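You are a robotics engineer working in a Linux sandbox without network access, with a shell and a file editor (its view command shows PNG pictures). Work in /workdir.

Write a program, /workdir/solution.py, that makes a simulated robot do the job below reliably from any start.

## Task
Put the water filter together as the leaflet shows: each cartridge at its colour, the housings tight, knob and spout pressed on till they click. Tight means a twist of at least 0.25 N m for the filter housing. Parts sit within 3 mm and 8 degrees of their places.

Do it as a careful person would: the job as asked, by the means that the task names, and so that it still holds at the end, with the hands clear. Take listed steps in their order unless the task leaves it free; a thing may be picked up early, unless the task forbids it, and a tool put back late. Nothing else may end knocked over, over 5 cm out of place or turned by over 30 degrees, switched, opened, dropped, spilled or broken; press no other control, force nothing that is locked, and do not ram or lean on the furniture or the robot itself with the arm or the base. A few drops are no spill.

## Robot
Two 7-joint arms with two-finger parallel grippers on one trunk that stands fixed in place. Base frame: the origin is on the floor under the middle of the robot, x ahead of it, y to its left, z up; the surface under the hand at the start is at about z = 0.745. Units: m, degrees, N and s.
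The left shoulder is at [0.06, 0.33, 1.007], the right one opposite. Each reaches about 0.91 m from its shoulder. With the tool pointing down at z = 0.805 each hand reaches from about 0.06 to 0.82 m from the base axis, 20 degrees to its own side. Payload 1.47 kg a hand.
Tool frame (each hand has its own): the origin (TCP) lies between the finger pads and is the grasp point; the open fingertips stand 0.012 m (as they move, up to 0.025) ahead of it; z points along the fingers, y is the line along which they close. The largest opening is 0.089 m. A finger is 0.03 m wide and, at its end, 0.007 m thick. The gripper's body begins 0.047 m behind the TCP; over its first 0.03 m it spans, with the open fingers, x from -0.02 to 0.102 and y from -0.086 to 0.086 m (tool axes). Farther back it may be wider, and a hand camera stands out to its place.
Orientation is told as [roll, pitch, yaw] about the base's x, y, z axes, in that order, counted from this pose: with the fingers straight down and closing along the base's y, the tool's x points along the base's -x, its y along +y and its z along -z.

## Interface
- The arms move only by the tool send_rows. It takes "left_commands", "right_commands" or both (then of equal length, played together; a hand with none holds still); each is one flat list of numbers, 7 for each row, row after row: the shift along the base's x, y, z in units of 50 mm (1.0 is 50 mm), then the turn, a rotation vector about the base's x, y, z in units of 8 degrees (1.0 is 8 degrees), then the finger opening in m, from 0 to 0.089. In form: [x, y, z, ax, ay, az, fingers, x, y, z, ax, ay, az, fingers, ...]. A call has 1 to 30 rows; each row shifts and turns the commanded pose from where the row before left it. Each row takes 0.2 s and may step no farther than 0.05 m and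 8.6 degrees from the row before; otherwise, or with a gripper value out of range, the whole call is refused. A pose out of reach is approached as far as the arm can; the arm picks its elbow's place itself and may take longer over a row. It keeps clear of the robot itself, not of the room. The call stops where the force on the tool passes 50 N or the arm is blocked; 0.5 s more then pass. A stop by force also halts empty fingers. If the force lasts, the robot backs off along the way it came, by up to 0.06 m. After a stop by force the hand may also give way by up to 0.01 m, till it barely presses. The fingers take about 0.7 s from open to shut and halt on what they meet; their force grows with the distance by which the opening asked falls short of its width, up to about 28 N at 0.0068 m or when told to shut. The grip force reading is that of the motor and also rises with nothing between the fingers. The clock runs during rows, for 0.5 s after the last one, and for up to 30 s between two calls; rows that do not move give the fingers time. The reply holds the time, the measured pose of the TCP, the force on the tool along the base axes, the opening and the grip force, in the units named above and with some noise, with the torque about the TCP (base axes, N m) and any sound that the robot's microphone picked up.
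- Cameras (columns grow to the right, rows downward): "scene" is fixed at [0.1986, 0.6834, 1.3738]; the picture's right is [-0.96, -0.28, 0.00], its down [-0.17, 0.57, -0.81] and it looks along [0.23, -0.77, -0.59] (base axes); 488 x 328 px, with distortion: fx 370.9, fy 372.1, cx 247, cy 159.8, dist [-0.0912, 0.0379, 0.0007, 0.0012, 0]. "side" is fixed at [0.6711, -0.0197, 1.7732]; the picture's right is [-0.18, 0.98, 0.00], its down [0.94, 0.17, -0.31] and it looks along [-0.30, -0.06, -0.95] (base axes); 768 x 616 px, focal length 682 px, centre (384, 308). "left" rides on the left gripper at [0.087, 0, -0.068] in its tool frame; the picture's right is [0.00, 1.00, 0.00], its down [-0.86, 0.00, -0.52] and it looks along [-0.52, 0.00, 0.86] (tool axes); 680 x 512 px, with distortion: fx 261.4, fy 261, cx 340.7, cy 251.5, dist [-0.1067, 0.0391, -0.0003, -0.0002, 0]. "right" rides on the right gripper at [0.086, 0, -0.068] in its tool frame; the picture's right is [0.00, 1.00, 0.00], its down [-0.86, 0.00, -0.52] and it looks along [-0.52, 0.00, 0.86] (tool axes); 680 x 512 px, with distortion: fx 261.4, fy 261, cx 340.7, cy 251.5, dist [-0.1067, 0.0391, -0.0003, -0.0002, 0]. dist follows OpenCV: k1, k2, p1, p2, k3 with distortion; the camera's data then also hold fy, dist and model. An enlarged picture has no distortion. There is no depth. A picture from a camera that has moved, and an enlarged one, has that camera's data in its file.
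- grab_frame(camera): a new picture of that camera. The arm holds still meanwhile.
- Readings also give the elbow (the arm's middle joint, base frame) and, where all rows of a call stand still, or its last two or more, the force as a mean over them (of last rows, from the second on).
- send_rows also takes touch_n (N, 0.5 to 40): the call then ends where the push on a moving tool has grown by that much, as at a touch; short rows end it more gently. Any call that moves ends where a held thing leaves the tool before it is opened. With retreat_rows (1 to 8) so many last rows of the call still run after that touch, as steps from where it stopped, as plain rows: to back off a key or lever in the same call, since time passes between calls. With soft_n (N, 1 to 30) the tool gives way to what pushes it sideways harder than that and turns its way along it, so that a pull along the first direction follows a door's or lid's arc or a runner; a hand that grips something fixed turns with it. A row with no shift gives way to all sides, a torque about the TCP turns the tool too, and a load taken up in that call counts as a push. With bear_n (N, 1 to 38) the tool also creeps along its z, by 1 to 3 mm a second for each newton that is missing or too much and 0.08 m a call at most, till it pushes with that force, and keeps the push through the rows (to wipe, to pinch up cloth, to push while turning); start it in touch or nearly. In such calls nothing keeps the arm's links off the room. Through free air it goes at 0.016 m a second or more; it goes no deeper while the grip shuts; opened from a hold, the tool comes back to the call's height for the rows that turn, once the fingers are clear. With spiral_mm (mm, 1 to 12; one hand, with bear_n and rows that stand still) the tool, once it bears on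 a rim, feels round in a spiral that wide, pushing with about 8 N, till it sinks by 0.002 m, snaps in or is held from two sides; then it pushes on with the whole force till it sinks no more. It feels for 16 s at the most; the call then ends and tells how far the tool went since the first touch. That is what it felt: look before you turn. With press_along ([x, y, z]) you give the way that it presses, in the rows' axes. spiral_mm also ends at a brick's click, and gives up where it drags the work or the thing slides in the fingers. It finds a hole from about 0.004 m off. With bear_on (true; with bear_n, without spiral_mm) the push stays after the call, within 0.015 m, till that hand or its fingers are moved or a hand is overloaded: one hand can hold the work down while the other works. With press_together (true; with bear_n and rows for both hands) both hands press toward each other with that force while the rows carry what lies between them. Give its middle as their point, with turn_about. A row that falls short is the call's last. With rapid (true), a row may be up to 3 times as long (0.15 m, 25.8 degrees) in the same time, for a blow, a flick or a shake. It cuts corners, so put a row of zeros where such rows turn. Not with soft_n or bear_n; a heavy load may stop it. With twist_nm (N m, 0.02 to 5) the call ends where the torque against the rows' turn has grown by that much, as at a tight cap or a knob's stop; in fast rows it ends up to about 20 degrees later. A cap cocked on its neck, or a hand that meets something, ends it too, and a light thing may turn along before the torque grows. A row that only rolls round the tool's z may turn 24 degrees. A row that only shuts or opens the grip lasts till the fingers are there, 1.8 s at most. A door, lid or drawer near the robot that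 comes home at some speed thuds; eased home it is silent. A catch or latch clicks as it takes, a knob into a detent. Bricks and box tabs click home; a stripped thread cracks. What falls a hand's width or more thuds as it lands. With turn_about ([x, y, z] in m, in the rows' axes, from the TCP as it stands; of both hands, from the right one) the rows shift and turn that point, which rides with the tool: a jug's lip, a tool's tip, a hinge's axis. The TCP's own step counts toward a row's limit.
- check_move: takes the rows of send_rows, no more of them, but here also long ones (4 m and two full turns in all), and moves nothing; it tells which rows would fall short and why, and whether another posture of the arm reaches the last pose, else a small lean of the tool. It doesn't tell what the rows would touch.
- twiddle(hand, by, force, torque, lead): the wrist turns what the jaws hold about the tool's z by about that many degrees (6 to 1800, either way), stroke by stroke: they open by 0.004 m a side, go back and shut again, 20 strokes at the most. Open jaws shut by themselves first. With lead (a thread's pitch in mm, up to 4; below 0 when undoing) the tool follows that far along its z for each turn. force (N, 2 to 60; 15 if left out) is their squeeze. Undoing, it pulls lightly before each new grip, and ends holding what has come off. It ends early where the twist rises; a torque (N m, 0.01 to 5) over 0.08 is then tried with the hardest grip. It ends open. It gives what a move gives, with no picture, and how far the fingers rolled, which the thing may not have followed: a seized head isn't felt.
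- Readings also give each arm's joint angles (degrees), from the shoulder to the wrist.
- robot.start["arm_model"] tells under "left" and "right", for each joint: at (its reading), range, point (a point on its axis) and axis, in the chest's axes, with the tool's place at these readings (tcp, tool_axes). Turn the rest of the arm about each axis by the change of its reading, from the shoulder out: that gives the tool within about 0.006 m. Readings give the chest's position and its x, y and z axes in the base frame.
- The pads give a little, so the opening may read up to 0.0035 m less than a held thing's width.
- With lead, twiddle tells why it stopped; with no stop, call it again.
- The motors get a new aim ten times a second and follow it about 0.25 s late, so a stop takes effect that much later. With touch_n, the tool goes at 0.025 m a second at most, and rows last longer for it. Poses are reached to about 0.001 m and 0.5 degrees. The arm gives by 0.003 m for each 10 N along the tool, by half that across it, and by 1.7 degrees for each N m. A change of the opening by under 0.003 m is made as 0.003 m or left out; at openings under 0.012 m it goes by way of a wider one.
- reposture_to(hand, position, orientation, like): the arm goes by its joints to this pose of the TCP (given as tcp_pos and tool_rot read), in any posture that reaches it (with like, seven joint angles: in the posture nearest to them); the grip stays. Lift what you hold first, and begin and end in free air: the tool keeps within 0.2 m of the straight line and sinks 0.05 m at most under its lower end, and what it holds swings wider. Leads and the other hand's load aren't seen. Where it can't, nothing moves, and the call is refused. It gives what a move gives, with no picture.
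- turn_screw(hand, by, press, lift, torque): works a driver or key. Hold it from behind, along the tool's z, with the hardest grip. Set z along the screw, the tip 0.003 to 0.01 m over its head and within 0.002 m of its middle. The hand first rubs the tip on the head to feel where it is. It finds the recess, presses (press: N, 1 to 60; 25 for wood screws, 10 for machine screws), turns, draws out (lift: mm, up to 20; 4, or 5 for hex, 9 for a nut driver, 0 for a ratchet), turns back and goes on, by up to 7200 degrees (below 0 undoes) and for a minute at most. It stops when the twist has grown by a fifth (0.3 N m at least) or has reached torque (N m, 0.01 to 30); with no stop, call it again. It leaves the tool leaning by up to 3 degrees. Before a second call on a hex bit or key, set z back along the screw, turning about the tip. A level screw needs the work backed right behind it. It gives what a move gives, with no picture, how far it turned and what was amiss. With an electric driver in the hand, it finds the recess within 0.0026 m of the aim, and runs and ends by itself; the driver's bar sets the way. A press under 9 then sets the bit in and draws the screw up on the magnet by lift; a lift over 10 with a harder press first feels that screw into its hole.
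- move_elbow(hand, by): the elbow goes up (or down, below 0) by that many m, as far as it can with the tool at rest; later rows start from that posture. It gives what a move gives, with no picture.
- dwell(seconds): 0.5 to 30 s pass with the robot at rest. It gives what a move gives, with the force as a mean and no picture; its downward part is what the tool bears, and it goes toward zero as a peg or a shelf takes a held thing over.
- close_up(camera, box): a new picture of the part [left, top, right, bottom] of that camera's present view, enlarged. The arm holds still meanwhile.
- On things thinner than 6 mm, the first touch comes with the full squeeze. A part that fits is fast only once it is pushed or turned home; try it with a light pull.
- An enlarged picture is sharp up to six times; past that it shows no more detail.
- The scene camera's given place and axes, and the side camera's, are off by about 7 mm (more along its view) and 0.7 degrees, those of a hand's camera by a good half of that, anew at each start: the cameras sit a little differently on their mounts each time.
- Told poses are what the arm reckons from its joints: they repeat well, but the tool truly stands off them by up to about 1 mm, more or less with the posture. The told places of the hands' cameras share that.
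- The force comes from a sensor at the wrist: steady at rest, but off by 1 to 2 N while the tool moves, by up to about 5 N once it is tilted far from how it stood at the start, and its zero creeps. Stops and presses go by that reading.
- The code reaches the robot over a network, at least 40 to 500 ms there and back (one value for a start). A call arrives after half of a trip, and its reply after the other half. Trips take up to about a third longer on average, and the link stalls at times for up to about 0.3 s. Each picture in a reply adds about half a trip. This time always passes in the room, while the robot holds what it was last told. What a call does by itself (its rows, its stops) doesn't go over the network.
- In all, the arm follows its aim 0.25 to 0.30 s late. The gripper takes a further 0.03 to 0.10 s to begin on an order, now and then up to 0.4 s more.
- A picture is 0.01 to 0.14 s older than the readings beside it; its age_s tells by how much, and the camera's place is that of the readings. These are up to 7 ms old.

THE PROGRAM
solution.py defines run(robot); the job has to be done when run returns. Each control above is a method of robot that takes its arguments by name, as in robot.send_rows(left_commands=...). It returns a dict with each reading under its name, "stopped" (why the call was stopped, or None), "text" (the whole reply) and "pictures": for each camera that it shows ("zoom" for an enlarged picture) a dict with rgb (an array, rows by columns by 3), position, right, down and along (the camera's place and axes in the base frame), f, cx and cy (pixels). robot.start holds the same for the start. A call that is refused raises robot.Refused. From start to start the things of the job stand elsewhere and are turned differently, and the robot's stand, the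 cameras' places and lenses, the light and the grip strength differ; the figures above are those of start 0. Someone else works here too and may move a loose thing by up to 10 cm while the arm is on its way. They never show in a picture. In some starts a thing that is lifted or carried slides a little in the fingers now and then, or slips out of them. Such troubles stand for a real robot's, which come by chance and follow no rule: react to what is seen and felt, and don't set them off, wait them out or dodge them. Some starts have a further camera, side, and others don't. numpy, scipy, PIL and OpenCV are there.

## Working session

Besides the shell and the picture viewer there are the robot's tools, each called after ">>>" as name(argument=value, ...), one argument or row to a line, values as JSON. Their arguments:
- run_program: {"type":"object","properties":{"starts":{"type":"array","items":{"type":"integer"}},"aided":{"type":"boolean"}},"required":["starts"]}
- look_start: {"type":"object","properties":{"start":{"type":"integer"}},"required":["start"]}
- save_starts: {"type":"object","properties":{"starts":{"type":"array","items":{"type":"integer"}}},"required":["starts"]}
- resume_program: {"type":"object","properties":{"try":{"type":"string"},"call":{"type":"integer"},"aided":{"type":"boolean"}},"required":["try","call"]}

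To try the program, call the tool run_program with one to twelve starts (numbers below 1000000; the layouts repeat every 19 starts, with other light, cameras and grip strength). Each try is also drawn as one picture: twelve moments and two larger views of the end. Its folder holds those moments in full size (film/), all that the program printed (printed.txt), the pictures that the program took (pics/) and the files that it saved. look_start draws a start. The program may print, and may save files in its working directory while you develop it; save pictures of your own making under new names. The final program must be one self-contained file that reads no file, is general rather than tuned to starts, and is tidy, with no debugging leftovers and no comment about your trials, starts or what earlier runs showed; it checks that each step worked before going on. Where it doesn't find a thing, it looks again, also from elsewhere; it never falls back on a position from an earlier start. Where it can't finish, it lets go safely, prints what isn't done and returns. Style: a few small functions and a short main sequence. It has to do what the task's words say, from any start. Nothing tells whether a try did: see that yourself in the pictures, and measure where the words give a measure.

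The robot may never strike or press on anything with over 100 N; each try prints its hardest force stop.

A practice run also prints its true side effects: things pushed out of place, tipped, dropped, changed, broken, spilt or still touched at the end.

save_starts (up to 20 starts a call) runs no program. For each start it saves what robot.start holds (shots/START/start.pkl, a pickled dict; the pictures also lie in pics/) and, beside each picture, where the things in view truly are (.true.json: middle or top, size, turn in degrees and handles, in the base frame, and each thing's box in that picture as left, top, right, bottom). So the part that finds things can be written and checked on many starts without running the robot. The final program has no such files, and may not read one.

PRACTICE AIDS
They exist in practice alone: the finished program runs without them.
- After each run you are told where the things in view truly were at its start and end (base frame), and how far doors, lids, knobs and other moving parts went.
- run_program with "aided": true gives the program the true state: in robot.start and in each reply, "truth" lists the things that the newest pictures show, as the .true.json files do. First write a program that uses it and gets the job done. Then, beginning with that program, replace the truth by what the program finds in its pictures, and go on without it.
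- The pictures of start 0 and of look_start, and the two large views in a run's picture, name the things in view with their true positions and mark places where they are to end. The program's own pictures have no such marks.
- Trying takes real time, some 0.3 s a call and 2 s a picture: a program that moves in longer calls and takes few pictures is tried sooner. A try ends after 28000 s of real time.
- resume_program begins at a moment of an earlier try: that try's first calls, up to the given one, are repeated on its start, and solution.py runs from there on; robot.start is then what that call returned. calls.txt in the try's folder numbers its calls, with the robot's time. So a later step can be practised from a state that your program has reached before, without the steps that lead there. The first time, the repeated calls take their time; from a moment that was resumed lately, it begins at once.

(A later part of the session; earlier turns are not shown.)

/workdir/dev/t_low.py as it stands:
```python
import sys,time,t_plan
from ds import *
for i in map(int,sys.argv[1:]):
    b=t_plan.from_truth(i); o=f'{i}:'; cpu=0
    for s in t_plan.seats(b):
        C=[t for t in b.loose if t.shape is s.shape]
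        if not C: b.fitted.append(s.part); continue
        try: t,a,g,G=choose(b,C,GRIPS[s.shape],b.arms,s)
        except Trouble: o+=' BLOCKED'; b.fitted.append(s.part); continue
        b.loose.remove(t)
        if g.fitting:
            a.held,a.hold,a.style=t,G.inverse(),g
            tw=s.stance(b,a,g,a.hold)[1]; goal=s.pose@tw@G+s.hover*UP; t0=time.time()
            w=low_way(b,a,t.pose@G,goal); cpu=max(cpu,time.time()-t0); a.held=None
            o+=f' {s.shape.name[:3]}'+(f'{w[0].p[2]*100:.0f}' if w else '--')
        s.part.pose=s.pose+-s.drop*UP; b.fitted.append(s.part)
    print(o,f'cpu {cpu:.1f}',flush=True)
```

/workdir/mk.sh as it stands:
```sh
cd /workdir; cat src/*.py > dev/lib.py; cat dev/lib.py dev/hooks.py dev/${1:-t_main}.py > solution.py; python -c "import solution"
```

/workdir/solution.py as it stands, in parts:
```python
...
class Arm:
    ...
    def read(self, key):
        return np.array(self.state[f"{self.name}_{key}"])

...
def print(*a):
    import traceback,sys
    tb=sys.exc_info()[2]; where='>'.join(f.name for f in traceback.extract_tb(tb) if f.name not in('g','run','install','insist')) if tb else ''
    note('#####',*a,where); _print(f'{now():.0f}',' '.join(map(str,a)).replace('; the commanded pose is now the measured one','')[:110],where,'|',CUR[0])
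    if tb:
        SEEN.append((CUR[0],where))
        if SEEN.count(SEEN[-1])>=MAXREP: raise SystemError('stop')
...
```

```bash
cd /workdir && sh mk.sh t_main && cd dev && timeout 550 python t_low.py 0 3 17 2>&1 | tail -60
```

```text
0: rin88 rin85 rin92 sed94 car98 cer98 sto94 sto95 sto94 hou-- hou-- kno85 spo93 cpu 0.3
3: rin88 rin85 rin85 sed94 car98 cer98 sto94 sto94 sto94 kno85 spo93 cpu 0.3
17: rin88 rin85 rin88 sed94 car98 cer98 sto94 sto94 sto94 kno85 spo93 cpu 0.2
```

```bash
cd /workdir && cat src/*.py > solution.py && rm -rf dev/src_057 && cp -r src dev/src_057 && cp solution.py dev/final_057.py && python - <<'E'
import ast,re
s=open('solution.py').read()
t=ast.parse(s)
print(max(len(l) for l in s.splitlines()), len(s.splitlines()))
names=set()
for n in ast.walk(t):
    if isinstance(n,(ast.FunctionDef,ast.ClassDef)): names.add(n.name)
    if isinstance(n,ast.Name) and isinstance(n.ctx,ast.Store): names.add(n.id)
    if isinstance(n,ast.alias): names.add(n.asname or n.name)
    if isinstance(n,ast.arg): names.add(n.arg)
    if isinstance(n,ast.Attribute) and isinstance(n.ctx,ast.Store): names.add(n.attr)
for n in sorted(names):
    if len(re.findall(r'\b'+re.escape(n)+r'\b',s))<2: print('unused',n)
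E
grep -n "open(\|pickle\|truth\|imwrite\|print(" solution.py; python -c "import solution"
```

```text
128 1345
unused __add__
unused __call__
unused __matmul__
unused run
1331:            print(f"Trouble with the {name}: {trouble}")
1342:        print("Not done:", trouble)
```

>>> run_program(
  starts=[95,96,97,98,99,100,101,102,103,104],
  aided=false,
)

```text
start 95: the program ran to its end; ended at 1513 s after 675 calls; force stops 0; side effects: none; picture: runs/057_start95/film.png
truly, at the start (base frame, m): seal ring middle [0.332, -0.007, 0.758], turned -2.0 degrees; sediment cartridge middle [0.528, 0.166, 0.792], turned 140.0 degrees; cartridge stopper middle [0.542, -0.041, 0.757], turned 111.0 degrees; seal ring middle [0.33, -0.094, 0.758], turned -2.0 degrees; carbon cartridge middle [0.619, 0.256, 0.792], turned 172.0 degrees; cartridge stopper middle [0.647, 0.167, 0.757], turned 6.0 degrees; seal ring middle [0.327, -0.181, 0.758], turned -2.0 degrees; ceramic cartridge middle [0.348, 0.191, 0.792], turned 145.0 degrees; cartridge stopper middle [0.417, 0.276, 0.757], turned 171.0 degrees; filter housing middle [0.542, -0.284, 0.815], turned 3.0 degrees; filter housing middle [0.441, -0.25, 0.815], turned 0.0 degrees; filter housing middle [0.395, -0.377, 0.771], turned 115.0 degrees; swan spout middle [0.52, -0.178, 0.835], turned -94.0 degrees; tap knob middle [0.307, -0.28, 0.755], turned -72.0 degrees; spout stand middle [0.521, -0.163, 0.759], turned -94.0 degrees; seal rest middle [0.33, -0.094, 0.75], turned -92.0 degrees
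truly, at the end (base frame, m): 
Trouble with the carbon cartridge: stopped in row 5 (left hand): the held thing left the tool; the commanded pose is now the measured one

start 96: the program ran to its end; ended at 1619 s after 721 calls; force stops 0; side effects: none; picture: runs/057_start96/film.png
truly, at the start (base frame, m): seal ring middle [0.435, 0.148, 0.758], turned -1.0 degrees; sediment cartridge middle [0.666, 0.189, 0.792], turned -19.0 degrees; cartridge stopper middle [0.522, 0.366, 0.757], turned 63.0 degrees; seal ring middle [0.433, 0.061, 0.758], turned -1.0 degrees; carbon cartridge middle [0.559, 0.269, 0.792], turned 19.0 degrees; cartridge stopper middle [0.738, 0.265, 0.757], turned -8.0 degrees; seal ring middle [0.431, -0.026, 0.758], turned -1.0 degrees; ceramic cartridge middle [0.466, 0.243, 0.792], turned -128.0 degrees; cartridge stopper middle [0.683, 0.08, 0.757], turned 53.0 degrees; filter housing middle [0.752, -0.243, 0.771], turned -129.0 degrees; filter housing middle [0.656, -0.266, 0.771], turned 76.0 degrees; filter housing middle [0.493, -0.254, 0.771], turned -6.0 degrees; swan spout middle [0.677, -0.065, 0.835], turned -78.0 degrees; tap knob middle [0.456, -0.13, 0.755], turned -68.0 degrees; seal rest middle [0.433, 0.061, 0.75], turned -91.0 degrees; spout stand middle [0.674, -0.05, 0.759], turned -78.0 degrees
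truly, at the end (base frame, m): seal ring middle [0.575, 0.001, 0.777], turned -72.0 degrees; sediment cartridge middle [0.575, 0.17, 0.834], turned -29.0 degrees; cartridge stopper middle [0.575, 0.17, 0.887], turned 42.0 degrees; seal ring middle [0.575, 0.085, 0.777], turned 28.0 degrees; carbon cartridge middle [0.575, 0.085, 0.834], turned 10.0 degrees; cartridge stopper middle [0.575, 0.0, 0.886], turned -28.0 degrees; seal ring middle [0.575, 0.17, 0.777], turned 27.0 degrees; ceramic cartridge middle [0.575, 0.0, 0.834], turned -168.0 degrees; cartridge stopper middle [0.575, 0.085, 0.887], turned 43.0 degrees; filter housing middle [0.575, 0.0, 0.85], turned -148.0 degrees; filter housing middle [0.575, 0.085, 0.85], turned 126.0 degrees; filter housing middle [0.575, 0.17, 0.85], turned -179.0 degrees; swan spout middle [0.6, -0.106, 0.854], turned -89.0 degrees; tap knob middle [0.549, -0.078, 0.785], turned 162.0 degrees; spout stand middle [0.674, -0.05, 0.759], turned -78.0 degrees; seal rest middle [0.432, 0.06, 0.75], turned -91.0 degrees
Trouble with the housing: stopped in row 6 (right hand): the held thing left the tool; the commanded pose is now the measured one
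Trouble with the housing: the right arm does not reach [ 0.69 -0.25  1.07]

start 97: the program ran to its end; ended at 2468 s after 1047 calls; force stops 0; side effects: none; picture: runs/057_start97/film.png
truly, at the start (base frame, m): seal ring middle [0.438, 0.182, 0.758], turned 12.0 degrees; sediment cartridge middle [0.726, 0.267, 0.792], turned 109.0 degrees; cartridge stopper middle [0.747, 0.142, 0.757], turned 113.0 degrees; seal ring middle [0.456, 0.097, 0.758], turned 12.0 degrees; carbon cartridge middle [0.572, 0.34, 0.792], turned 105.0 degrees; cartridge stopper middle [0.423, 0.341, 0.757], turned 7.0 degrees; seal ring middle [0.474, 0.012, 0.758], turned 12.0 degrees; ceramic cartridge middle [0.594, 0.249, 0.792], turned -42.0 degrees; cartridge stopper middle [0.614, 0.45, 0.757], turned -140.0 degrees; filter housing middle [0.686, -0.196, 0.771], turned 177.0 degrees; filter housing middle [0.686, -0.364, 0.771], turned -71.0 degrees; filter housing middle [0.542, -0.247, 0.771], turned -179.0 degrees; swan spout middle [0.753, 0.028, 0.835], turned -52.0 degrees; tap knob middle [0.494, -0.112, 0.755], turned 51.0 degrees; seal rest middle [0.456, 0.097, 0.75], turned -78.0 degrees; ribbed roller middle [0.455, 0.51, 0.765], turned -90.0 degrees
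truly, at the end (base frame, m): seal ring middle [0.575, 0.17, 0.777], turned -28.0 degrees; sediment cartridge middle [0.575, 0.17, 0.834], turned 100.0 degrees; cartridge stopper middle [0.575, 0.085, 0.887], turned 104.0 degrees; seal ring middle [0.575, 0.086, 0.777], turned 29.0 degrees; carbon cartridge middle [0.575, 0.085, 0.834], turned 75.0 degrees; cartridge stopper middle [0.575, 0.17, 0.888], turned -14.0 degrees; seal ring middle [0.575, 0.0, 0.777], turned 7.0 degrees; ceramic cartridge middle [0.575, 0.0, 0.834], turned -122.0 degrees; cartridge stopper middle [0.576, 0.0, 0.887], turned 74.0 degrees; filter housing middle [0.575, 0.17, 0.85], turned -174.0 degrees; filter housing middle [0.575, 0.085, 0.85], turned 112.0 degrees; filter housing middle [0.575, 0.0, 0.85], turned -109.0 degrees; swan spout middle [0.598, -0.106, 0.854], turned -93.0 degrees; tap knob middle [0.549, -0.078, 0.785], turned -84.0 degrees; spout stand middle [0.745, 0.039, 0.759], turned -53.0 degrees; seal rest middle [0.456, 0.099, 0.75], turned -78.0 degrees
Trouble with the stopper: stopped in row 6 (left hand): the held thing left the tool; the commanded pose is now the measured one
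Trouble with the housing: the fingers did not close on it
Trouble with the housing: the fingers met something on the way in
Trouble with the housing: the fingers met something on the way in
Trouble with the housing: the fingers met something on the way in
Trouble with the housing: the fingers met something on the way in
Trouble with the housing: the fingers met something on the way in

start 98: the program ran to its end; ended at 1466 s after 660 calls; force stops 0; side effects: none; picture: runs/057_start98/film.png
truly, at the start (base frame, m): seal ring middle [0.477, 0.168, 0.758], turned 6.0 degrees; sediment cartridge middle [0.718, 0.194, 0.792], turned -158.0 degrees; cartridge stopper middle [0.653, 0.174, 0.757], turned -144.0 degrees; seal ring middle [0.486, 0.081, 0.758], turned 6.0 degrees; carbon cartridge middle [0.577, 0.323, 0.792], turned 8.0 degrees; cartridge stopper middle [0.643, 0.385, 0.757], turned -175.0 degrees; seal ring middle [0.495, -0.005, 0.758], turned 6.0 degrees; ceramic cartridge middle [0.697, 0.261, 0.792], turned 114.0 degrees; cartridge stopper middle [0.761, 0.096, 0.757], turned -70.0 degrees; filter housing middle [0.71, -0.192, 0.771], turned -108.0 degrees; filter housing middle [0.723, -0.291, 0.771], turned -86.0 degrees; filter housing middle [0.523, -0.26, 0.771], turned 151.0 degrees; swan spout middle [0.678, -0.044, 0.835], turned -81.0 degrees; tap knob middle [0.466, -0.089, 0.755], turned 60.0 degrees; brown studded roller middle [0.465, 0.585, 0.76], turned -90.0 degrees; red studded roller middle [0.47, 0.66, 0.76], turned -90.0 degrees
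truly, at the end (base frame, m): seal ring middle [0.575, 0.17, 0.777], turned -9.0 degrees; sediment cartridge middle [0.575, 0.17, 0.834], turned -123.0 degrees; cartridge stopper middle [0.576, 0.0, 0.887], turned -154.0 degrees; seal ring middle [0.575, 0.085, 0.777], turned 21.0 degrees; carbon cartridge middle [0.575, 0.085, 0.834], turned -36.0 degrees; cartridge stopper middle [0.575, 0.17, 0.887], turned 171.0 degrees; seal ring middle [0.574, 0.0, 0.777], turned -38.0 degrees; ceramic cartridge middle [0.575, 0.0, 0.834], turned 75.0 degrees; cartridge stopper middle [0.576, 0.085, 0.887], turned -83.0 degrees; filter housing middle [0.575, 0.085, 0.85], turned 131.0 degrees; filter housing middle [0.575, 0.0, 0.85], turned 146.0 degrees; filter housing middle [0.575, 0.17, 0.85], turned -175.0 degrees; swan spout middle [0.599, -0.106, 0.854], turned -89.0 degrees; tap knob middle [0.549, -0.078, 0.785], turned 41.0 degrees; spout stand middle [0.676, -0.029, 0.759], turned -81.0 degrees; seal rest middle [0.486, 0.082, 0.75], turned -84.0 degrees

start 99: the program ran to its end; ended at 1445 s after 611 calls; force stops 0; side effects: none; picture: runs/057_start99/film.png
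truly, at the start (base frame, m): seal ring middle [0.463, 0.125, 0.758], turned 5.0 degrees; sediment cartridge middle [0.71, 0.21, 0.792], turned 28.0 degrees; cartridge stopper middle [0.663, 0.318, 0.757], turned 34.0 degrees; seal ring middle [0.471, 0.039, 0.758], turned 5.0 degrees; carbon cartridge middle [0.781, 0.29, 0.792], turned 46.0 degrees; cartridge stopper middle [0.465, 0.29, 0.757], turned 179.0 degrees; seal ring middle [0.479, -0.048, 0.758], turned 5.0 degrees; ceramic cartridge middle [0.591, 0.227, 0.792], turned 132.0 degrees; cartridge stopper middle [0.717, 0.025, 0.757], turned -109.0 degrees; filter housing middle [0.8, -0.282, 0.771], turned 87.0 degrees; filter housing middle [0.562, -0.314, 0.771], turned 79.0 degrees; filter housing middle [0.665, -0.227, 0.815], turned -1.0 degrees; swan spout middle [0.693, -0.142, 0.835], turned -118.0 degrees; tap knob middle [0.485, -0.156, 0.755], turned -140.0 degrees; seal rest middle [0.471, 0.039, 0.75], turned -85.0 degrees; ribbed roller middle [0.455, 0.46, 0.765], turned -90.0 degrees
truly, at the end (base frame, m): seal ring middle [0.575, 0.121, 0.777], turned 7.0 degrees; sediment cartridge middle [0.575, 0.12, 0.834], turned 19.0 degrees; cartridge stopper middle [0.575, 0.12, 0.887], turned 14.0 degrees; seal ring middle [0.575, 0.036, 0.777], turned -3.0 degrees; carbon cartridge middle [0.575, 0.035, 0.834], turned 16.0 degrees; cartridge stopper middle [0.576, 0.035, 0.887], turned 159.0 degrees; seal ring middle [0.575, -0.049, 0.777], turned -4.0 degrees; ceramic cartridge middle [0.575, -0.05, 0.834], turned 122.0 degrees; cartridge stopper middle [0.575, -0.05, 0.887], turned -120.0 degrees; filter housing middle [0.575, -0.05, 0.85], turned 69.0 degrees; filter housing middle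 [0.575, 0.035, 0.85], turned 156.0 degrees; filter housing middle [0.575, 0.12, 0.85], turned -24.0 degrees; swan spout middle [0.598, -0.156, 0.854], turned -91.0 degrees; tap knob middle [0.549, -0.128, 0.785], turned 110.0 degrees; spout stand middle [0.699, -0.129, 0.759], turned -117.0 degrees; seal rest middle [0.469, 0.035, 0.75], turned -85.0 degrees

start 100: the program ran to its end; ended at 1604 s after 691 calls; force stops 0; side effects: none; picture: runs/057_start100/film.png
truly, at the start (base frame, m): seal ring middle [0.341, 0.051, 0.758], turned 19.0 degrees; sediment cartridge middle [0.602, 0.136, 0.792], turned 79.0 degrees; cartridge stopper middle [0.608, 0.239, 0.757], turned 65.0 degrees; seal ring middle [0.369, -0.031, 0.758], turned 19.0 degrees; carbon cartridge middle [0.54, 0.163, 0.792], turned -7.0 degrees; cartridge stopper middle [0.394, 0.214, 0.757], turned 147.0 degrees; seal ring middle [0.398, -0.113, 0.758], turned 19.0 degrees; ceramic cartridge middle [0.616, -0.028, 0.792], turned 103.0 degrees; cartridge stopper middle [0.339, 0.14, 0.757], turned -175.0 degrees; filter housing middle [0.597, -0.331, 0.771], turned 75.0 degrees; filter housing middle [0.424, -0.428, 0.771], turned 75.0 degrees; filter housing middle [0.48, -0.305, 0.815], turned 0.0 degrees; swan spout middle [0.63, -0.185, 0.835], turned -96.0 degrees; tap knob middle [0.391, -0.286, 0.755], turned -24.0 degrees; spout stand middle [0.632, -0.17, 0.759], turned -96.0 degrees; seal rest middle [0.369, -0.031, 0.75], turned -71.0 degrees
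truly, at the end (base frame, m): seal ring middle [0.475, 0.02, 0.777], turned 35.0 degrees; sediment cartridge middle [0.475, 0.02, 0.834], turned 59.0 degrees; cartridge stopper middle [0.475, -0.065, 0.886], turned 49.0 degrees; seal ring middle [0.475, -0.065, 0.777], turned 6.0 degrees; carbon cartridge middle [0.475, -0.065, 0.834], turned -39.0 degrees; cartridge stopper middle [0.475, -0.15, 0.888], turned 102.0 degrees; seal ring middle [0.475, -0.15, 0.777], turned -30.0 degrees; ceramic cartridge middle [0.475, -0.15, 0.834], turned 92.0 degrees; cartridge stopper middle [0.475, 0.02, 0.887], turned 165.0 degrees; filter housing middle [0.475, -0.15, 0.85], turned 57.0 degrees; filter housing middle [0.475, -0.065, 0.85], turned 155.0 degrees; filter housing middle [0.475, 0.02, 0.85], turned 36.0 degrees; swan spout middle [0.499, -0.256, 0.854], turned -90.0 degrees; tap knob middle [0.449, -0.228, 0.785], turned -156.0 degrees; spout stand middle [0.631, -0.169, 0.759], turned -96.0 degrees; ribbed roller middle [0.355, 0.36, 0.765], turned -90.0 degrees
Trouble with the carbon cartridge: stopped in row 4 (left hand): the held thing left the tool; the commanded pose is now the measured one

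start 101: the program ran to its end; ended at 1818 s after 784 calls; force stops 0; side effects: none; picture: runs/057_start101/film.png
truly, at the start (base frame, m): seal ring middle [0.389, 0.089, 0.758], turned -2.0 degrees; sediment cartridge middle [0.67, 0.104, 0.792], turned 178.0 degrees; cartridge stopper middle [0.389, 0.269, 0.757], turned -85.0 degrees; seal ring middle [0.386, 0.002, 0.758], turned -2.0 degrees; carbon cartridge middle [0.622, 0.207, 0.792], turned -94.0 degrees; cartridge stopper middle [0.541, 0.347, 0.757], turned 72.0 degrees; seal ring middle [0.383, -0.085, 0.758], turned -2.0 degrees; ceramic cartridge middle [0.523, 0.241, 0.792], turned -120.0 degrees; cartridge stopper middle [0.424, 0.203, 0.757], turned -93.0 degrees; filter housing middle [0.696, -0.31, 0.771], turned -25.0 degrees; filter housing middle [0.433, -0.335, 0.771], turned 119.0 degrees; filter housing middle [0.571, -0.263, 0.815], turned 24.0 degrees; swan spout middle [0.606, -0.099, 0.835], turned -90.0 degrees; tap knob middle [0.461, -0.154, 0.755], turned -104.0 degrees; seal rest middle [0.386, 0.002, 0.75], turned -92.0 degrees; spout stand middle [0.607, -0.084, 0.759], turned -90.0 degrees
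truly, at the end (base frame, m): seal ring middle [0.525, 0.12, 0.777], turned 5.0 degrees; sediment cartridge middle [0.525, 0.12, 0.834], turned 177.0 degrees; cartridge stopper middle [0.525, 0.12, 0.887], turned -95.0 degrees; seal ring middle [0.525, 0.035, 0.777], turned -8.0 degrees; carbon cartridge middle [0.525, 0.035, 0.834], turned -114.0 degrees; cartridge stopper middle [0.525, 0.035, 0.887], turned 43.0 degrees; seal ring middle [0.525, -0.05, 0.777], turned -19.0 degrees; ceramic cartridge middle [0.525, -0.05, 0.834], turned -170.0 degrees; cartridge stopper middle [0.526, -0.05, 0.888], turned -123.0 degrees; filter housing middle [0.525, 0.035, 0.85], turned 138.0 degrees; filter housing middle [0.525, -0.05, 0.85], turned 5.0 degrees; filter housing middle [0.525, 0.12, 0.85], turned 52.0 degrees; swan spout middle [0.549, -0.156, 0.854], turned -89.0 degrees; tap knob middle [0.499, -0.128, 0.785], turned 149.0 degrees; spout stand middle [0.606, -0.084, 0.759], turned -90.0 degrees; ribbed roller middle [0.405, 0.46, 0.765], turned -90.0 degrees
Trouble with the housing: it is not where it was
Trouble with the housing: the fingers did not close on it

start 102: the program ran to its end; ended at 1379 s after 594 calls; force stops 0; side effects: none; picture: runs/057_start102/film.png
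truly, at the start (base frame, m): seal ring middle [0.47, 0.164, 0.758], turned -3.0 degrees; sediment cartridge middle [0.563, 0.307, 0.792], turned -101.0 degrees; cartridge stopper middle [0.471, 0.346, 0.757], turned -140.0 degrees; seal ring middle [0.466, 0.077, 0.758], turned -3.0 degrees; carbon cartridge middle [0.667, 0.38, 0.792], turned 142.0 degrees; cartridge stopper middle [0.677, 0.129, 0.757], turned -125.0 degrees; seal ring middle [0.462, -0.01, 0.758], turned -3.0 degrees; ceramic cartridge middle [0.662, 0.2, 0.792], turned -19.0 degrees; cartridge stopper middle [0.672, 0.286, 0.757], turned 96.0 degrees; filter housing middle [0.666, -0.216, 0.771], turned 36.0 degrees; filter housing middle [0.553, -0.283, 0.771], turned -46.0 degrees; filter housing middle [0.532, -0.148, 0.815], turned 60.0 degrees; swan spout middle [0.696, -0.048, 0.835], turned -94.0 degrees; tap knob middle [0.422, -0.159, 0.755], turned -11.0 degrees; seal rest middle [0.466, 0.077, 0.75], turned -93.0 degrees; spout stand middle [0.697, -0.033, 0.759], turned -94.0 degrees
truly, at the end (base frame, m): seal ring middle [0.575, 0.17, 0.777], turned 14.0 degrees; sediment cartridge middle [0.575, 0.17, 0.834], turned -123.0 degrees; cartridge stopper middle [0.575, 0.085, 0.888], turned -171.0 degrees; seal ring middle [0.576, 0.085, 0.777], turned 0.0 degrees; carbon cartridge middle [0.575, 0.085, 0.834], turned 112.0 degrees; cartridge stopper middle [0.575, 0.17, 0.887], turned -124.0 degrees; seal ring middle [0.574, 0.0, 0.777], turned -16.0 degrees; ceramic cartridge middle [0.575, 0.0, 0.834], turned -39.0 degrees; cartridge stopper middle [0.575, 0.0, 0.887], turned 66.0 degrees; filter housing middle [0.575, 0.0, 0.85], turned 67.0 degrees; filter housing middle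 [0.575, 0.085, 0.85], turned 149.0 degrees; filter housing middle [0.575, 0.17, 0.85], turned 84.0 degrees; swan spout middle [0.599, -0.106, 0.854], turned -90.0 degrees; tap knob middle [0.549, -0.078, 0.785], turned -142.0 degrees; spout stand middle [0.697, -0.032, 0.759], turned -94.0 degrees; seal rest middle [0.466, 0.077, 0.75], turned -93.0 degrees

start 103: the program ran to its end; ended at 2036 s after 772 calls; force stops 1, the hardest at 72 N; side effects: none; picture: runs/057_start103/film.png
truly, at the start (base frame, m): seal ring middle [0.406, 0.135, 0.758], turned -5.0 degrees; sediment cartridge middle [0.666, 0.225, 0.792], turned 140.0 degrees; cartridge stopper middle [0.634, 0.155, 0.757], turned -107.0 degrees; seal ring middle [0.398, 0.049, 0.758], turned -5.0 degrees; carbon cartridge middle [0.554, 0.319, 0.792], turned -155.0 degrees; cartridge stopper middle [0.467, 0.268, 0.757], turned -94.0 degrees; seal ring middle [0.389, -0.038, 0.758], turned -5.0 degrees; ceramic cartridge middle [0.374, 0.264, 0.792], turned 18.0 degrees; cartridge stopper middle [0.617, 0.328, 0.757], turned -97.0 degrees; filter housing middle [0.687, -0.292, 0.771], turned 0.0 degrees; filter housing middle [0.555, -0.333, 0.771], turned 78.0 degrees; filter housing middle [0.501, -0.206, 0.771], turned -89.0 degrees; swan spout middle [0.636, -0.025, 0.835], turned -101.0 degrees; tap knob middle [0.395, -0.133, 0.755], turned -122.0 degrees; seal rest middle [0.398, 0.049, 0.75], turned -95.0 degrees; spout stand middle [0.639, -0.01, 0.759], turned -101.0 degrees
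truly, at the end (base frame, m): seal ring middle [0.525, -0.05, 0.777], turned -26.0 degrees; sediment cartridge middle [0.525, 0.12, 0.834], turned 130.0 degrees; cartridge stopper middle [0.525, -0.05, 0.887], turned -131.0 degrees; seal ring middle [0.525, 0.12, 0.777], turned -7.0 degrees; carbon cartridge middle [0.525, 0.035, 0.834], turned 163.0 degrees; cartridge stopper middle [0.526, 0.035, 0.887], turned -113.0 degrees; seal ring middle [0.525, 0.034, 0.777], turned -7.0 degrees; ceramic cartridge middle [0.525, -0.05, 0.834], turned -20.0 degrees; cartridge stopper middle [0.525, 0.12, 0.887], turned -117.0 degrees; filter housing middle [0.525, 0.035, 0.85], turned 157.0 degrees; filter housing middle [0.525, 0.12, 0.85], turned -170.0 degrees; filter housing middle [0.525, -0.05, 0.85], turned 178.0 degrees; swan spout middle [0.549, -0.156, 0.854], turned -90.0 degrees; tap knob middle [0.499, -0.128, 0.785], turned 105.0 degrees; spout stand middle [0.639, -0.01, 0.759], turned -102.0 degrees; ribbed roller middle [0.405, 0.46, 0.765], turned -90.0 degrees
Trouble with the first look: stopped in row 3 (right hand): the arm was blocked; the commanded pose is now the measured one
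Trouble with the first look: stopped in row 2 (right hand): the arm was blocked; the commanded pose is now the measured one
Trouble with the ceramic cartridge: stopped in row 4 (left hand): the held thing left the tool; the commanded pose is now the measured one
Trouble with the knob: stopped in row 6 (right hand): the arm was blocked (forearm on something outside); the commanded pose is now the measured one

start 104: the program ran to its end; ended at 1791 s after 753 calls; force stops 0; side effects: none; picture: runs/057_start104/film.png
truly, at the start (base frame, m): seal ring middle [0.394, 0.177, 0.758], turned 5.0 degrees; sediment cartridge middle [0.678, 0.288, 0.792], turned 4.0 degrees; cartridge stopper middle [0.611, 0.151, 0.757], turned -123.0 degrees; seal ring middle [0.401, 0.09, 0.758], turned 5.0 degrees; carbon cartridge middle [0.522, 0.299, 0.792], turned -158.0 degrees; cartridge stopper middle [0.587, 0.361, 0.757], turned -38.0 degrees; seal ring middle [0.409, 0.004, 0.758], turned 5.0 degrees; ceramic cartridge middle [0.598, 0.276, 0.792], turned -106.0 degrees; cartridge stopper middle [0.686, 0.182, 0.757], turned -43.0 degrees; filter housing middle [0.689, -0.229, 0.771], turned 75.0 degrees; filter housing middle [0.599, -0.325, 0.771], turned 127.0 degrees; filter housing middle [0.5, -0.208, 0.771], turned 93.0 degrees; swan spout middle [0.654, -0.12, 0.835], turned -99.0 degrees; tap knob middle [0.417, -0.129, 0.755], turned 125.0 degrees; seal rest middle [0.401, 0.09, 0.75], turned -85.0 degrees; ribbed roller middle [0.405, 0.51, 0.765], turned -90.0 degrees
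truly, at the end (base frame, m): seal ring middle [0.525, 0.17, 0.777], turned -2.0 degrees; sediment cartridge middle [0.525, 0.17, 0.834], turned -16.0 degrees; cartridge stopper middle [0.526, 0.0, 0.887], turned -155.0 degrees; seal ring middle [0.525, 0.085, 0.777], turned -5.0 degrees; carbon cartridge middle [0.525, 0.085, 0.834], turned 171.0 degrees; cartridge stopper middle [0.526, 0.085, 0.887], turned -99.0 degrees; seal ring middle [0.525, 0.0, 0.777], turned 15.0 degrees; ceramic cartridge middle [0.525, 0.0, 0.834], turned -136.0 degrees; cartridge stopper middle [0.525, 0.17, 0.888], turned -53.0 degrees; filter housing middle [0.525, 0.0, 0.85], turned 138.0 degrees; filter housing middle [0.525, 0.085, 0.85], turned 159.0 degrees; filter housing middle [0.525, 0.17, 0.85], turned -176.0 degrees; swan spout middle [0.55, -0.106, 0.854], turned -88.0 degrees; tap knob middle [0.499, -0.078, 0.785], turned 2.0 degrees; spout stand middle [0.655, -0.104, 0.759], turned -98.0 degrees; ribbed roller middle [0.405, 0.51, 0.765], turned -90.0 degrees
Trouble with the stopper: stopped in row 5 (left hand): the held thing left the tool; the commanded pose is now the measured one
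```

View /workdir/runs/057_start95/film.png

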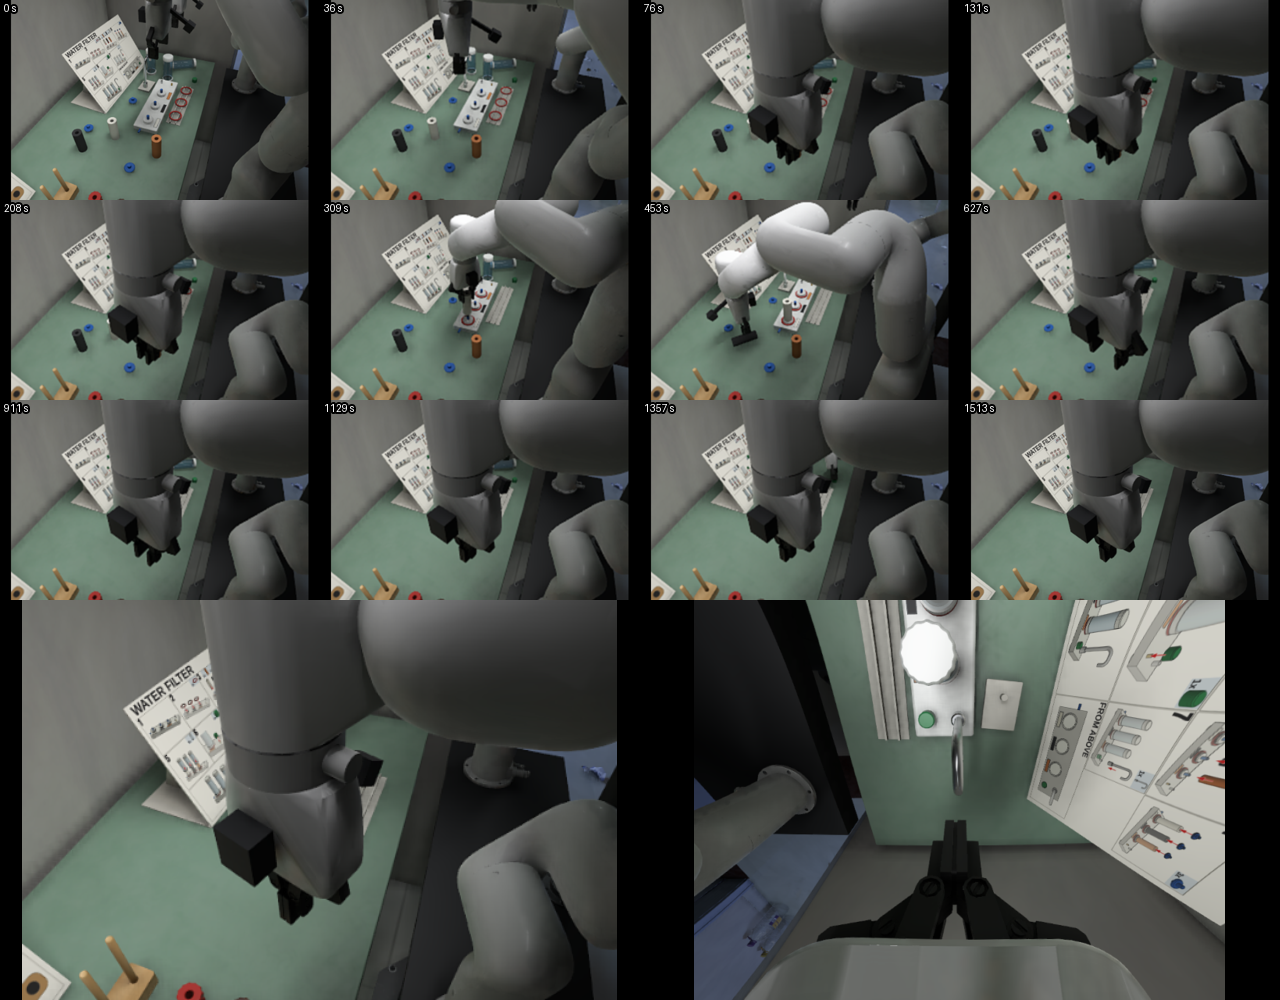

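View /workdir/runs/057_start103/film.png

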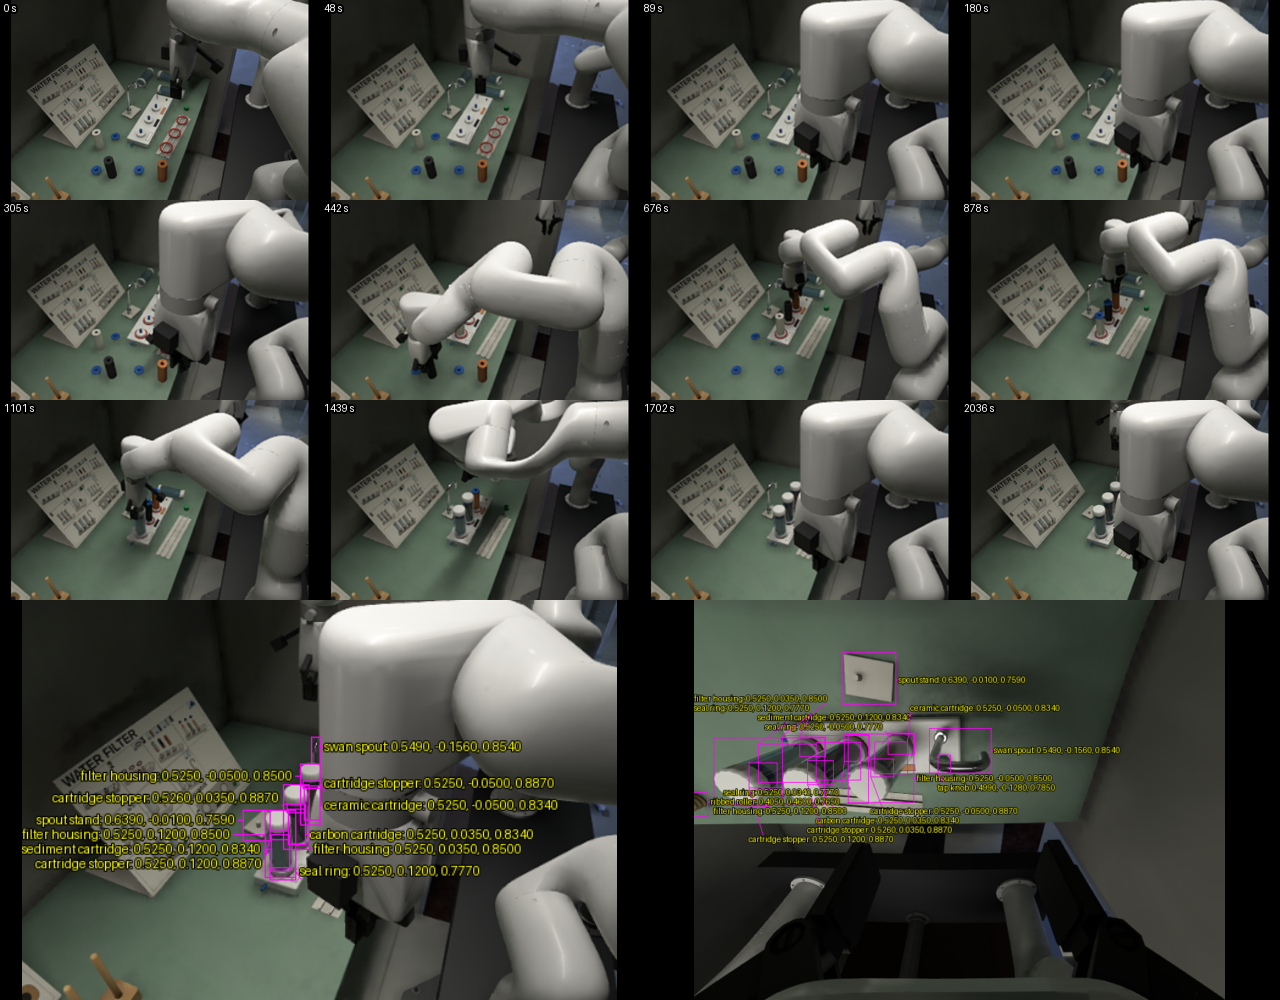

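```bash
cd /workdir; ls runs/057_start103 runs/057_start103/film; cat runs/057_start103/printed.txt; head -70 runs/057_start103/calls.txt | cut -c1-260
```

```text
runs/057_start103:
calls.txt
film
film.png
pics
printed.txt
solution.py

runs/057_start103/film:
00_0s.png
01_48s.png
02_89s.png
03_180s.png
04_305s.png
05_442s.png
06_676s.png
07_878s.png
08_1101s.png
09_1439s.png
10_1702s.png
11_2036s.png
Trouble with the first look: stopped in row 3 (right hand): the arm was blocked; the commanded pose is now the measured one
Trouble with the first look: stopped in row 2 (right hand): the arm was blocked; the commanded pose is now the measured one
Trouble with the ceramic cartridge: stopped in row 4 (left hand): the held thing left the tool; the commanded pose is now the measured one
Trouble with the knob: stopped in row 6 (right hand): the arm was blocked (forearm on something outside); the commanded pose is now the measured one
1 1.6 s send_rows
2 3.1 s send_rows
3 5.3 s send_rows
4 6.5 s send_rows
5 8.9 s send_rows
6 13.2 s reposture_to
7 14.6 s send_rows
8 18.9 s reposture_to
9 20.3 s send_rows
10 20.9 s grab_frame
11 21.5 s grab_frame
12 23.7 s reposture_to
13 25.1 s send_rows
14 27.5 s reposture_to
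15 29.7 s send_rows
16 30.1 s grab_frame
17 30.9 s grab_frame
18 35.6 s reposture_to
19 37.0 s send_rows
20 40.3 s reposture_to
21 41.8 s send_rows
22 42.2 s grab_frame
23 42.9 s grab_frame
24 46.8 s reposture_to
25 48.2 s send_rows
26 50.8 s reposture_to
27 53.6 s send_rows
28 54.1 s close_up
29 57.4 s send_rows
30 60.5 s reposture_to
31 62.1 s send_rows
32 62.6 s close_up
33 65.4 s send_rows
34 68.3 s reposture_to
35 70.3 s send_rows
36 70.7 s close_up
37 74.0 s send_rows
38 77.0 s reposture_to
39 78.8 s send_rows
40 79.3 s close_up
41 82.4 s send_rows
42 88.9 s reposture_to
43 90.3 s send_rows
44 93.4 s reposture_to
45 95.5 s send_rows
46 96.1 s close_up
47 99.5 s send_rows
48 102.4 s reposture_to
49 104.0 s send_rows
50 104.4 s close_up
51 107.3 s send_rows
52 110.2 s reposture_to
53 112.3 s send_rows
54 112.7 s close_up
55 116.0 s send_rows
56 118.9 s reposture_to
57 120.8 s send_rows
58 121.4 s close_up
59 124.5 s send_rows
60 142.2 s reposture_to
61 143.6 s send_rows
62 146.9 s reposture_to
63 149.1 s send_rows
64 150.5 s send_rows
65 151.0 s close_up
66 156.6 s reposture_to
67 157.9 s send_rows
68 159.3 s send_rows
69 159.8 s close_up
70 179.6 s reposture_to
```

```bash
cd /workdir && sed -n 70,175p runs/057_start103/calls.txt | cut -c1-200 | paste - - - | column -t | cut -c1-200; grep -vn "s [a-z_]*$" runs/057_start103/calls.txt | head; ls runs/057_start103/pics | head -80 | tr '\n' ' '; cat dev/hooks.py; cat mk.sh; cat dev/n.sh
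```

```text
000_left.json 000_left.png 000_right.json 000_right.png 000_scene.json 000_scene.png 000_side.json 000_side.png 013_left.json 013_left.png 014_right.json 014_right.png 020_left.json 020_left.png 021_right.json 021_right.png 028_left.json 028_left.png 030_right.json 030_right.png 037_zoom.json 037_zoom.png 042_zoom.json 042_zoom.png 047_zoom.json 047_zoom.png 052_zoom.json 052_zoom.png 061_zoom.json 061_zoom.png 066_zoom.json 066_zoom.png 071_zoom.json 071_zoom.png 076_zoom.json 076_zoom.png 085_zoom.json 085_zoom.png 090_zoom.json 090_zoom.png 098_zoom.json 098_zoom.png 109_zoom.json 109_zoom.png 119_zoom.json 119_zoom.png 125_zoom.json 125_zoom.png 136_zoom.json 136_zoom.png 144_zoom.json 144_zoom.png 151_zoom.json 151_zoom.png 162_zoom.json 162_zoom.png 167_zoom.json 167_zoom.png 176_zoom.json 176_zoom.png 184_zoom.json 184_zoom.png 195_zoom.json 195_zoom.png 204_zoom.json 204_zoom.png 210_zoom.json 210_zoom.png 221_zoom.json 221_zoom.png 227_zoom.json 227_zoom.png 232_zoom.json 232_zoom.png 242_zoom.json 242_zoom.png 247_zoom.json 247_zoom.png 265_left.json 265_left.png # ---- development hooks
import pickle, time
LOG=[]; NOTES=[]; B=[None]; CALLS=[0]
def now(): return max(a.state['time_s'] for a in B[0].arms)
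def note(*a): NOTES.append(f'{now():.0f} c{CALLS[0]} '+' '.join(str(x) for x in a))
_vinit=View.__init__
def vinit(self,arm,picture):
    _vinit(self,arm,picture); self.index=len(LOG); CALLS[0]+=1
    LOG.append(dict({k:v for k,v in picture.items() if k!='rgb'},jpg=cv2.imencode('.png',np.uint16(picture['rgb']*256) if np.median(picture['rgb'])<20 else np.uint8(picture['rgb']))[1],arm=arm.name,p=arm.pose.p,R=arm.pose.R,opening=self.opening,mount=(arm.mount.p,arm.mount.R),t=arm.state['time_s'],fits=[]))
View.__init__=vinit
def logged(f):
    def fit(self,views,*a,**k):
        import sys; who=sys._getframe(1).f_code.co_name
        p0=self.pose; t0=time.process_time(); s=f(self,views,*a,**k)
        if who not in('<listcomp>','likely','attempt','leaflet_clouds') and len(views)<3:
            for v in views: LOG[v.index]['fits'].append((self.shape.name,(p0.p,p0.R),(self.pose.p,self.pose.R),s))
            note('  fit',who,f'v{views[0].index}',self.shape.name[:9],f'{s:.2f}','d',((self.pose.p-p0.p)*1000).round(1),'r',Rotation.from_matrix(self.pose.R@p0.R.T).as_rotvec(degrees=True).round(1),'at',self.pose.p.round(4),f'tilt {angle(self.pose.axis,UP):.0f}')
        return s
    return fit
Thing.fit=logged(Thing.fit); Thing.search=logged(Thing.search)
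_call=Arm.call
def call(self,control,**k):
    CALLS[0]+=1; t=self.state['time_s']; s=_call(self,control,**k)
    opt={a:b for a,b in k.items() if a in('touch_n','bear_n','spiral_mm','by')}
    if 'leant' in self.state['text']: _print('LEANT',now(),control,[l for l in self.state['text'].split('\n') if 'leant' in l],self.read('joint angles'))
    if s or (opt and opt!={'touch_n':10}) or self.state.get('heard') or np.abs(self.read('wrist_force')).max()>6: note('  ',self.name[0],control,opt,self.pose.p.round(4),'F',self.read('wrist_force'),'o',self.read('opening'),str(s or '')[:110],self.state.get('heard') or '')
    return s
Arm.call=call
def trace(name):
    f=globals()[name]
    def g(*a,**k):
        t0=time.process_time(); r=f(*a,**k); x=''
        if name=='choose': x=f'{r[0].shape.name} {r[0].middle.round(3)} {r[1].name} tilt {angle((r[0].pose@r[3]).axis,-UP):.0f} roll {r[1].bearings(r[0].pose@r[3])[1]:.0f} cpu {time.process_time()-t0:.1f}'
        if name=='seize': x=f'{a[0].read("opening")} {a[0].hold.p.round(4)}'
        if name=='touch_top': x=f'{r*1000:.1f}'
        if name=='lower': x=f'{((a[0].pose.p-a[1].p)*1000).round(1)}'
        if name=='low_way': x=f'{r[0].p.round(3)} {r[1].p.round(3)} turn {np.degrees(Rotation.from_matrix(r[0].R@r[1].R.T).magnitude()):.0f} elbow {a[1].read("elbow")}' if r else 'none'
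        if name=='carry': x=f'{((a[1].pose.p-a[2].p)*1000).round(1)} elbow {a[1].read("elbow")} F {a[1].read("wrist_force")} j {a[1].read("joint angles")}'
        note(name,x); return r
    globals()[name]=g
for n in('low_way','carry','catch_thread','choose','seize','lower','hand_over','put','screw','press','touch_top'): trace(n)
def dump(**more):
    b=B[0]; more.update(mounts={a.name:(a.mount.p,a.mount.R) for a in b.arms},manifold=b.manifold and (b.manifold.pose.p,b.manifold.pose.R))
    pickle.dump(LOG,open('log.pkl','wb')); pickle.dump(more,open('more.pkl','wb')); open('notes.txt','w').write('\n'.join(NOTES)+'\n')
_run=run; _Bench=Bench.__init__
def binit(self,robot): _Bench(self,robot); B[0]=self
Bench.__init__=binit
_print=print; SEEN=[]
cd /workdir; cat src/*.py > dev/lib.py; cat dev/lib.py dev/hooks.py dev/${1:-t_main}.py > solution.py; python -c "import solution"
# n.sh RUN FROM TO  (time range)
awk -v a=$2 -v b=$3 '$1>=a && $1<=b' /workdir/runs/$1/notes.txt | grep -v "send_rows {'touch_n': 5}.*o 0.[0-9]*  *$" | sed -e 's/; the command.*//; s/stopped in row/row/; s/ (\(left\|right\) hand)//; s/the force on the tool changed by as much as was asked/TOUCH/; s/send_rows //; s/  */ /g' | cut -c1-${4:-170}bash: column: command not found
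```

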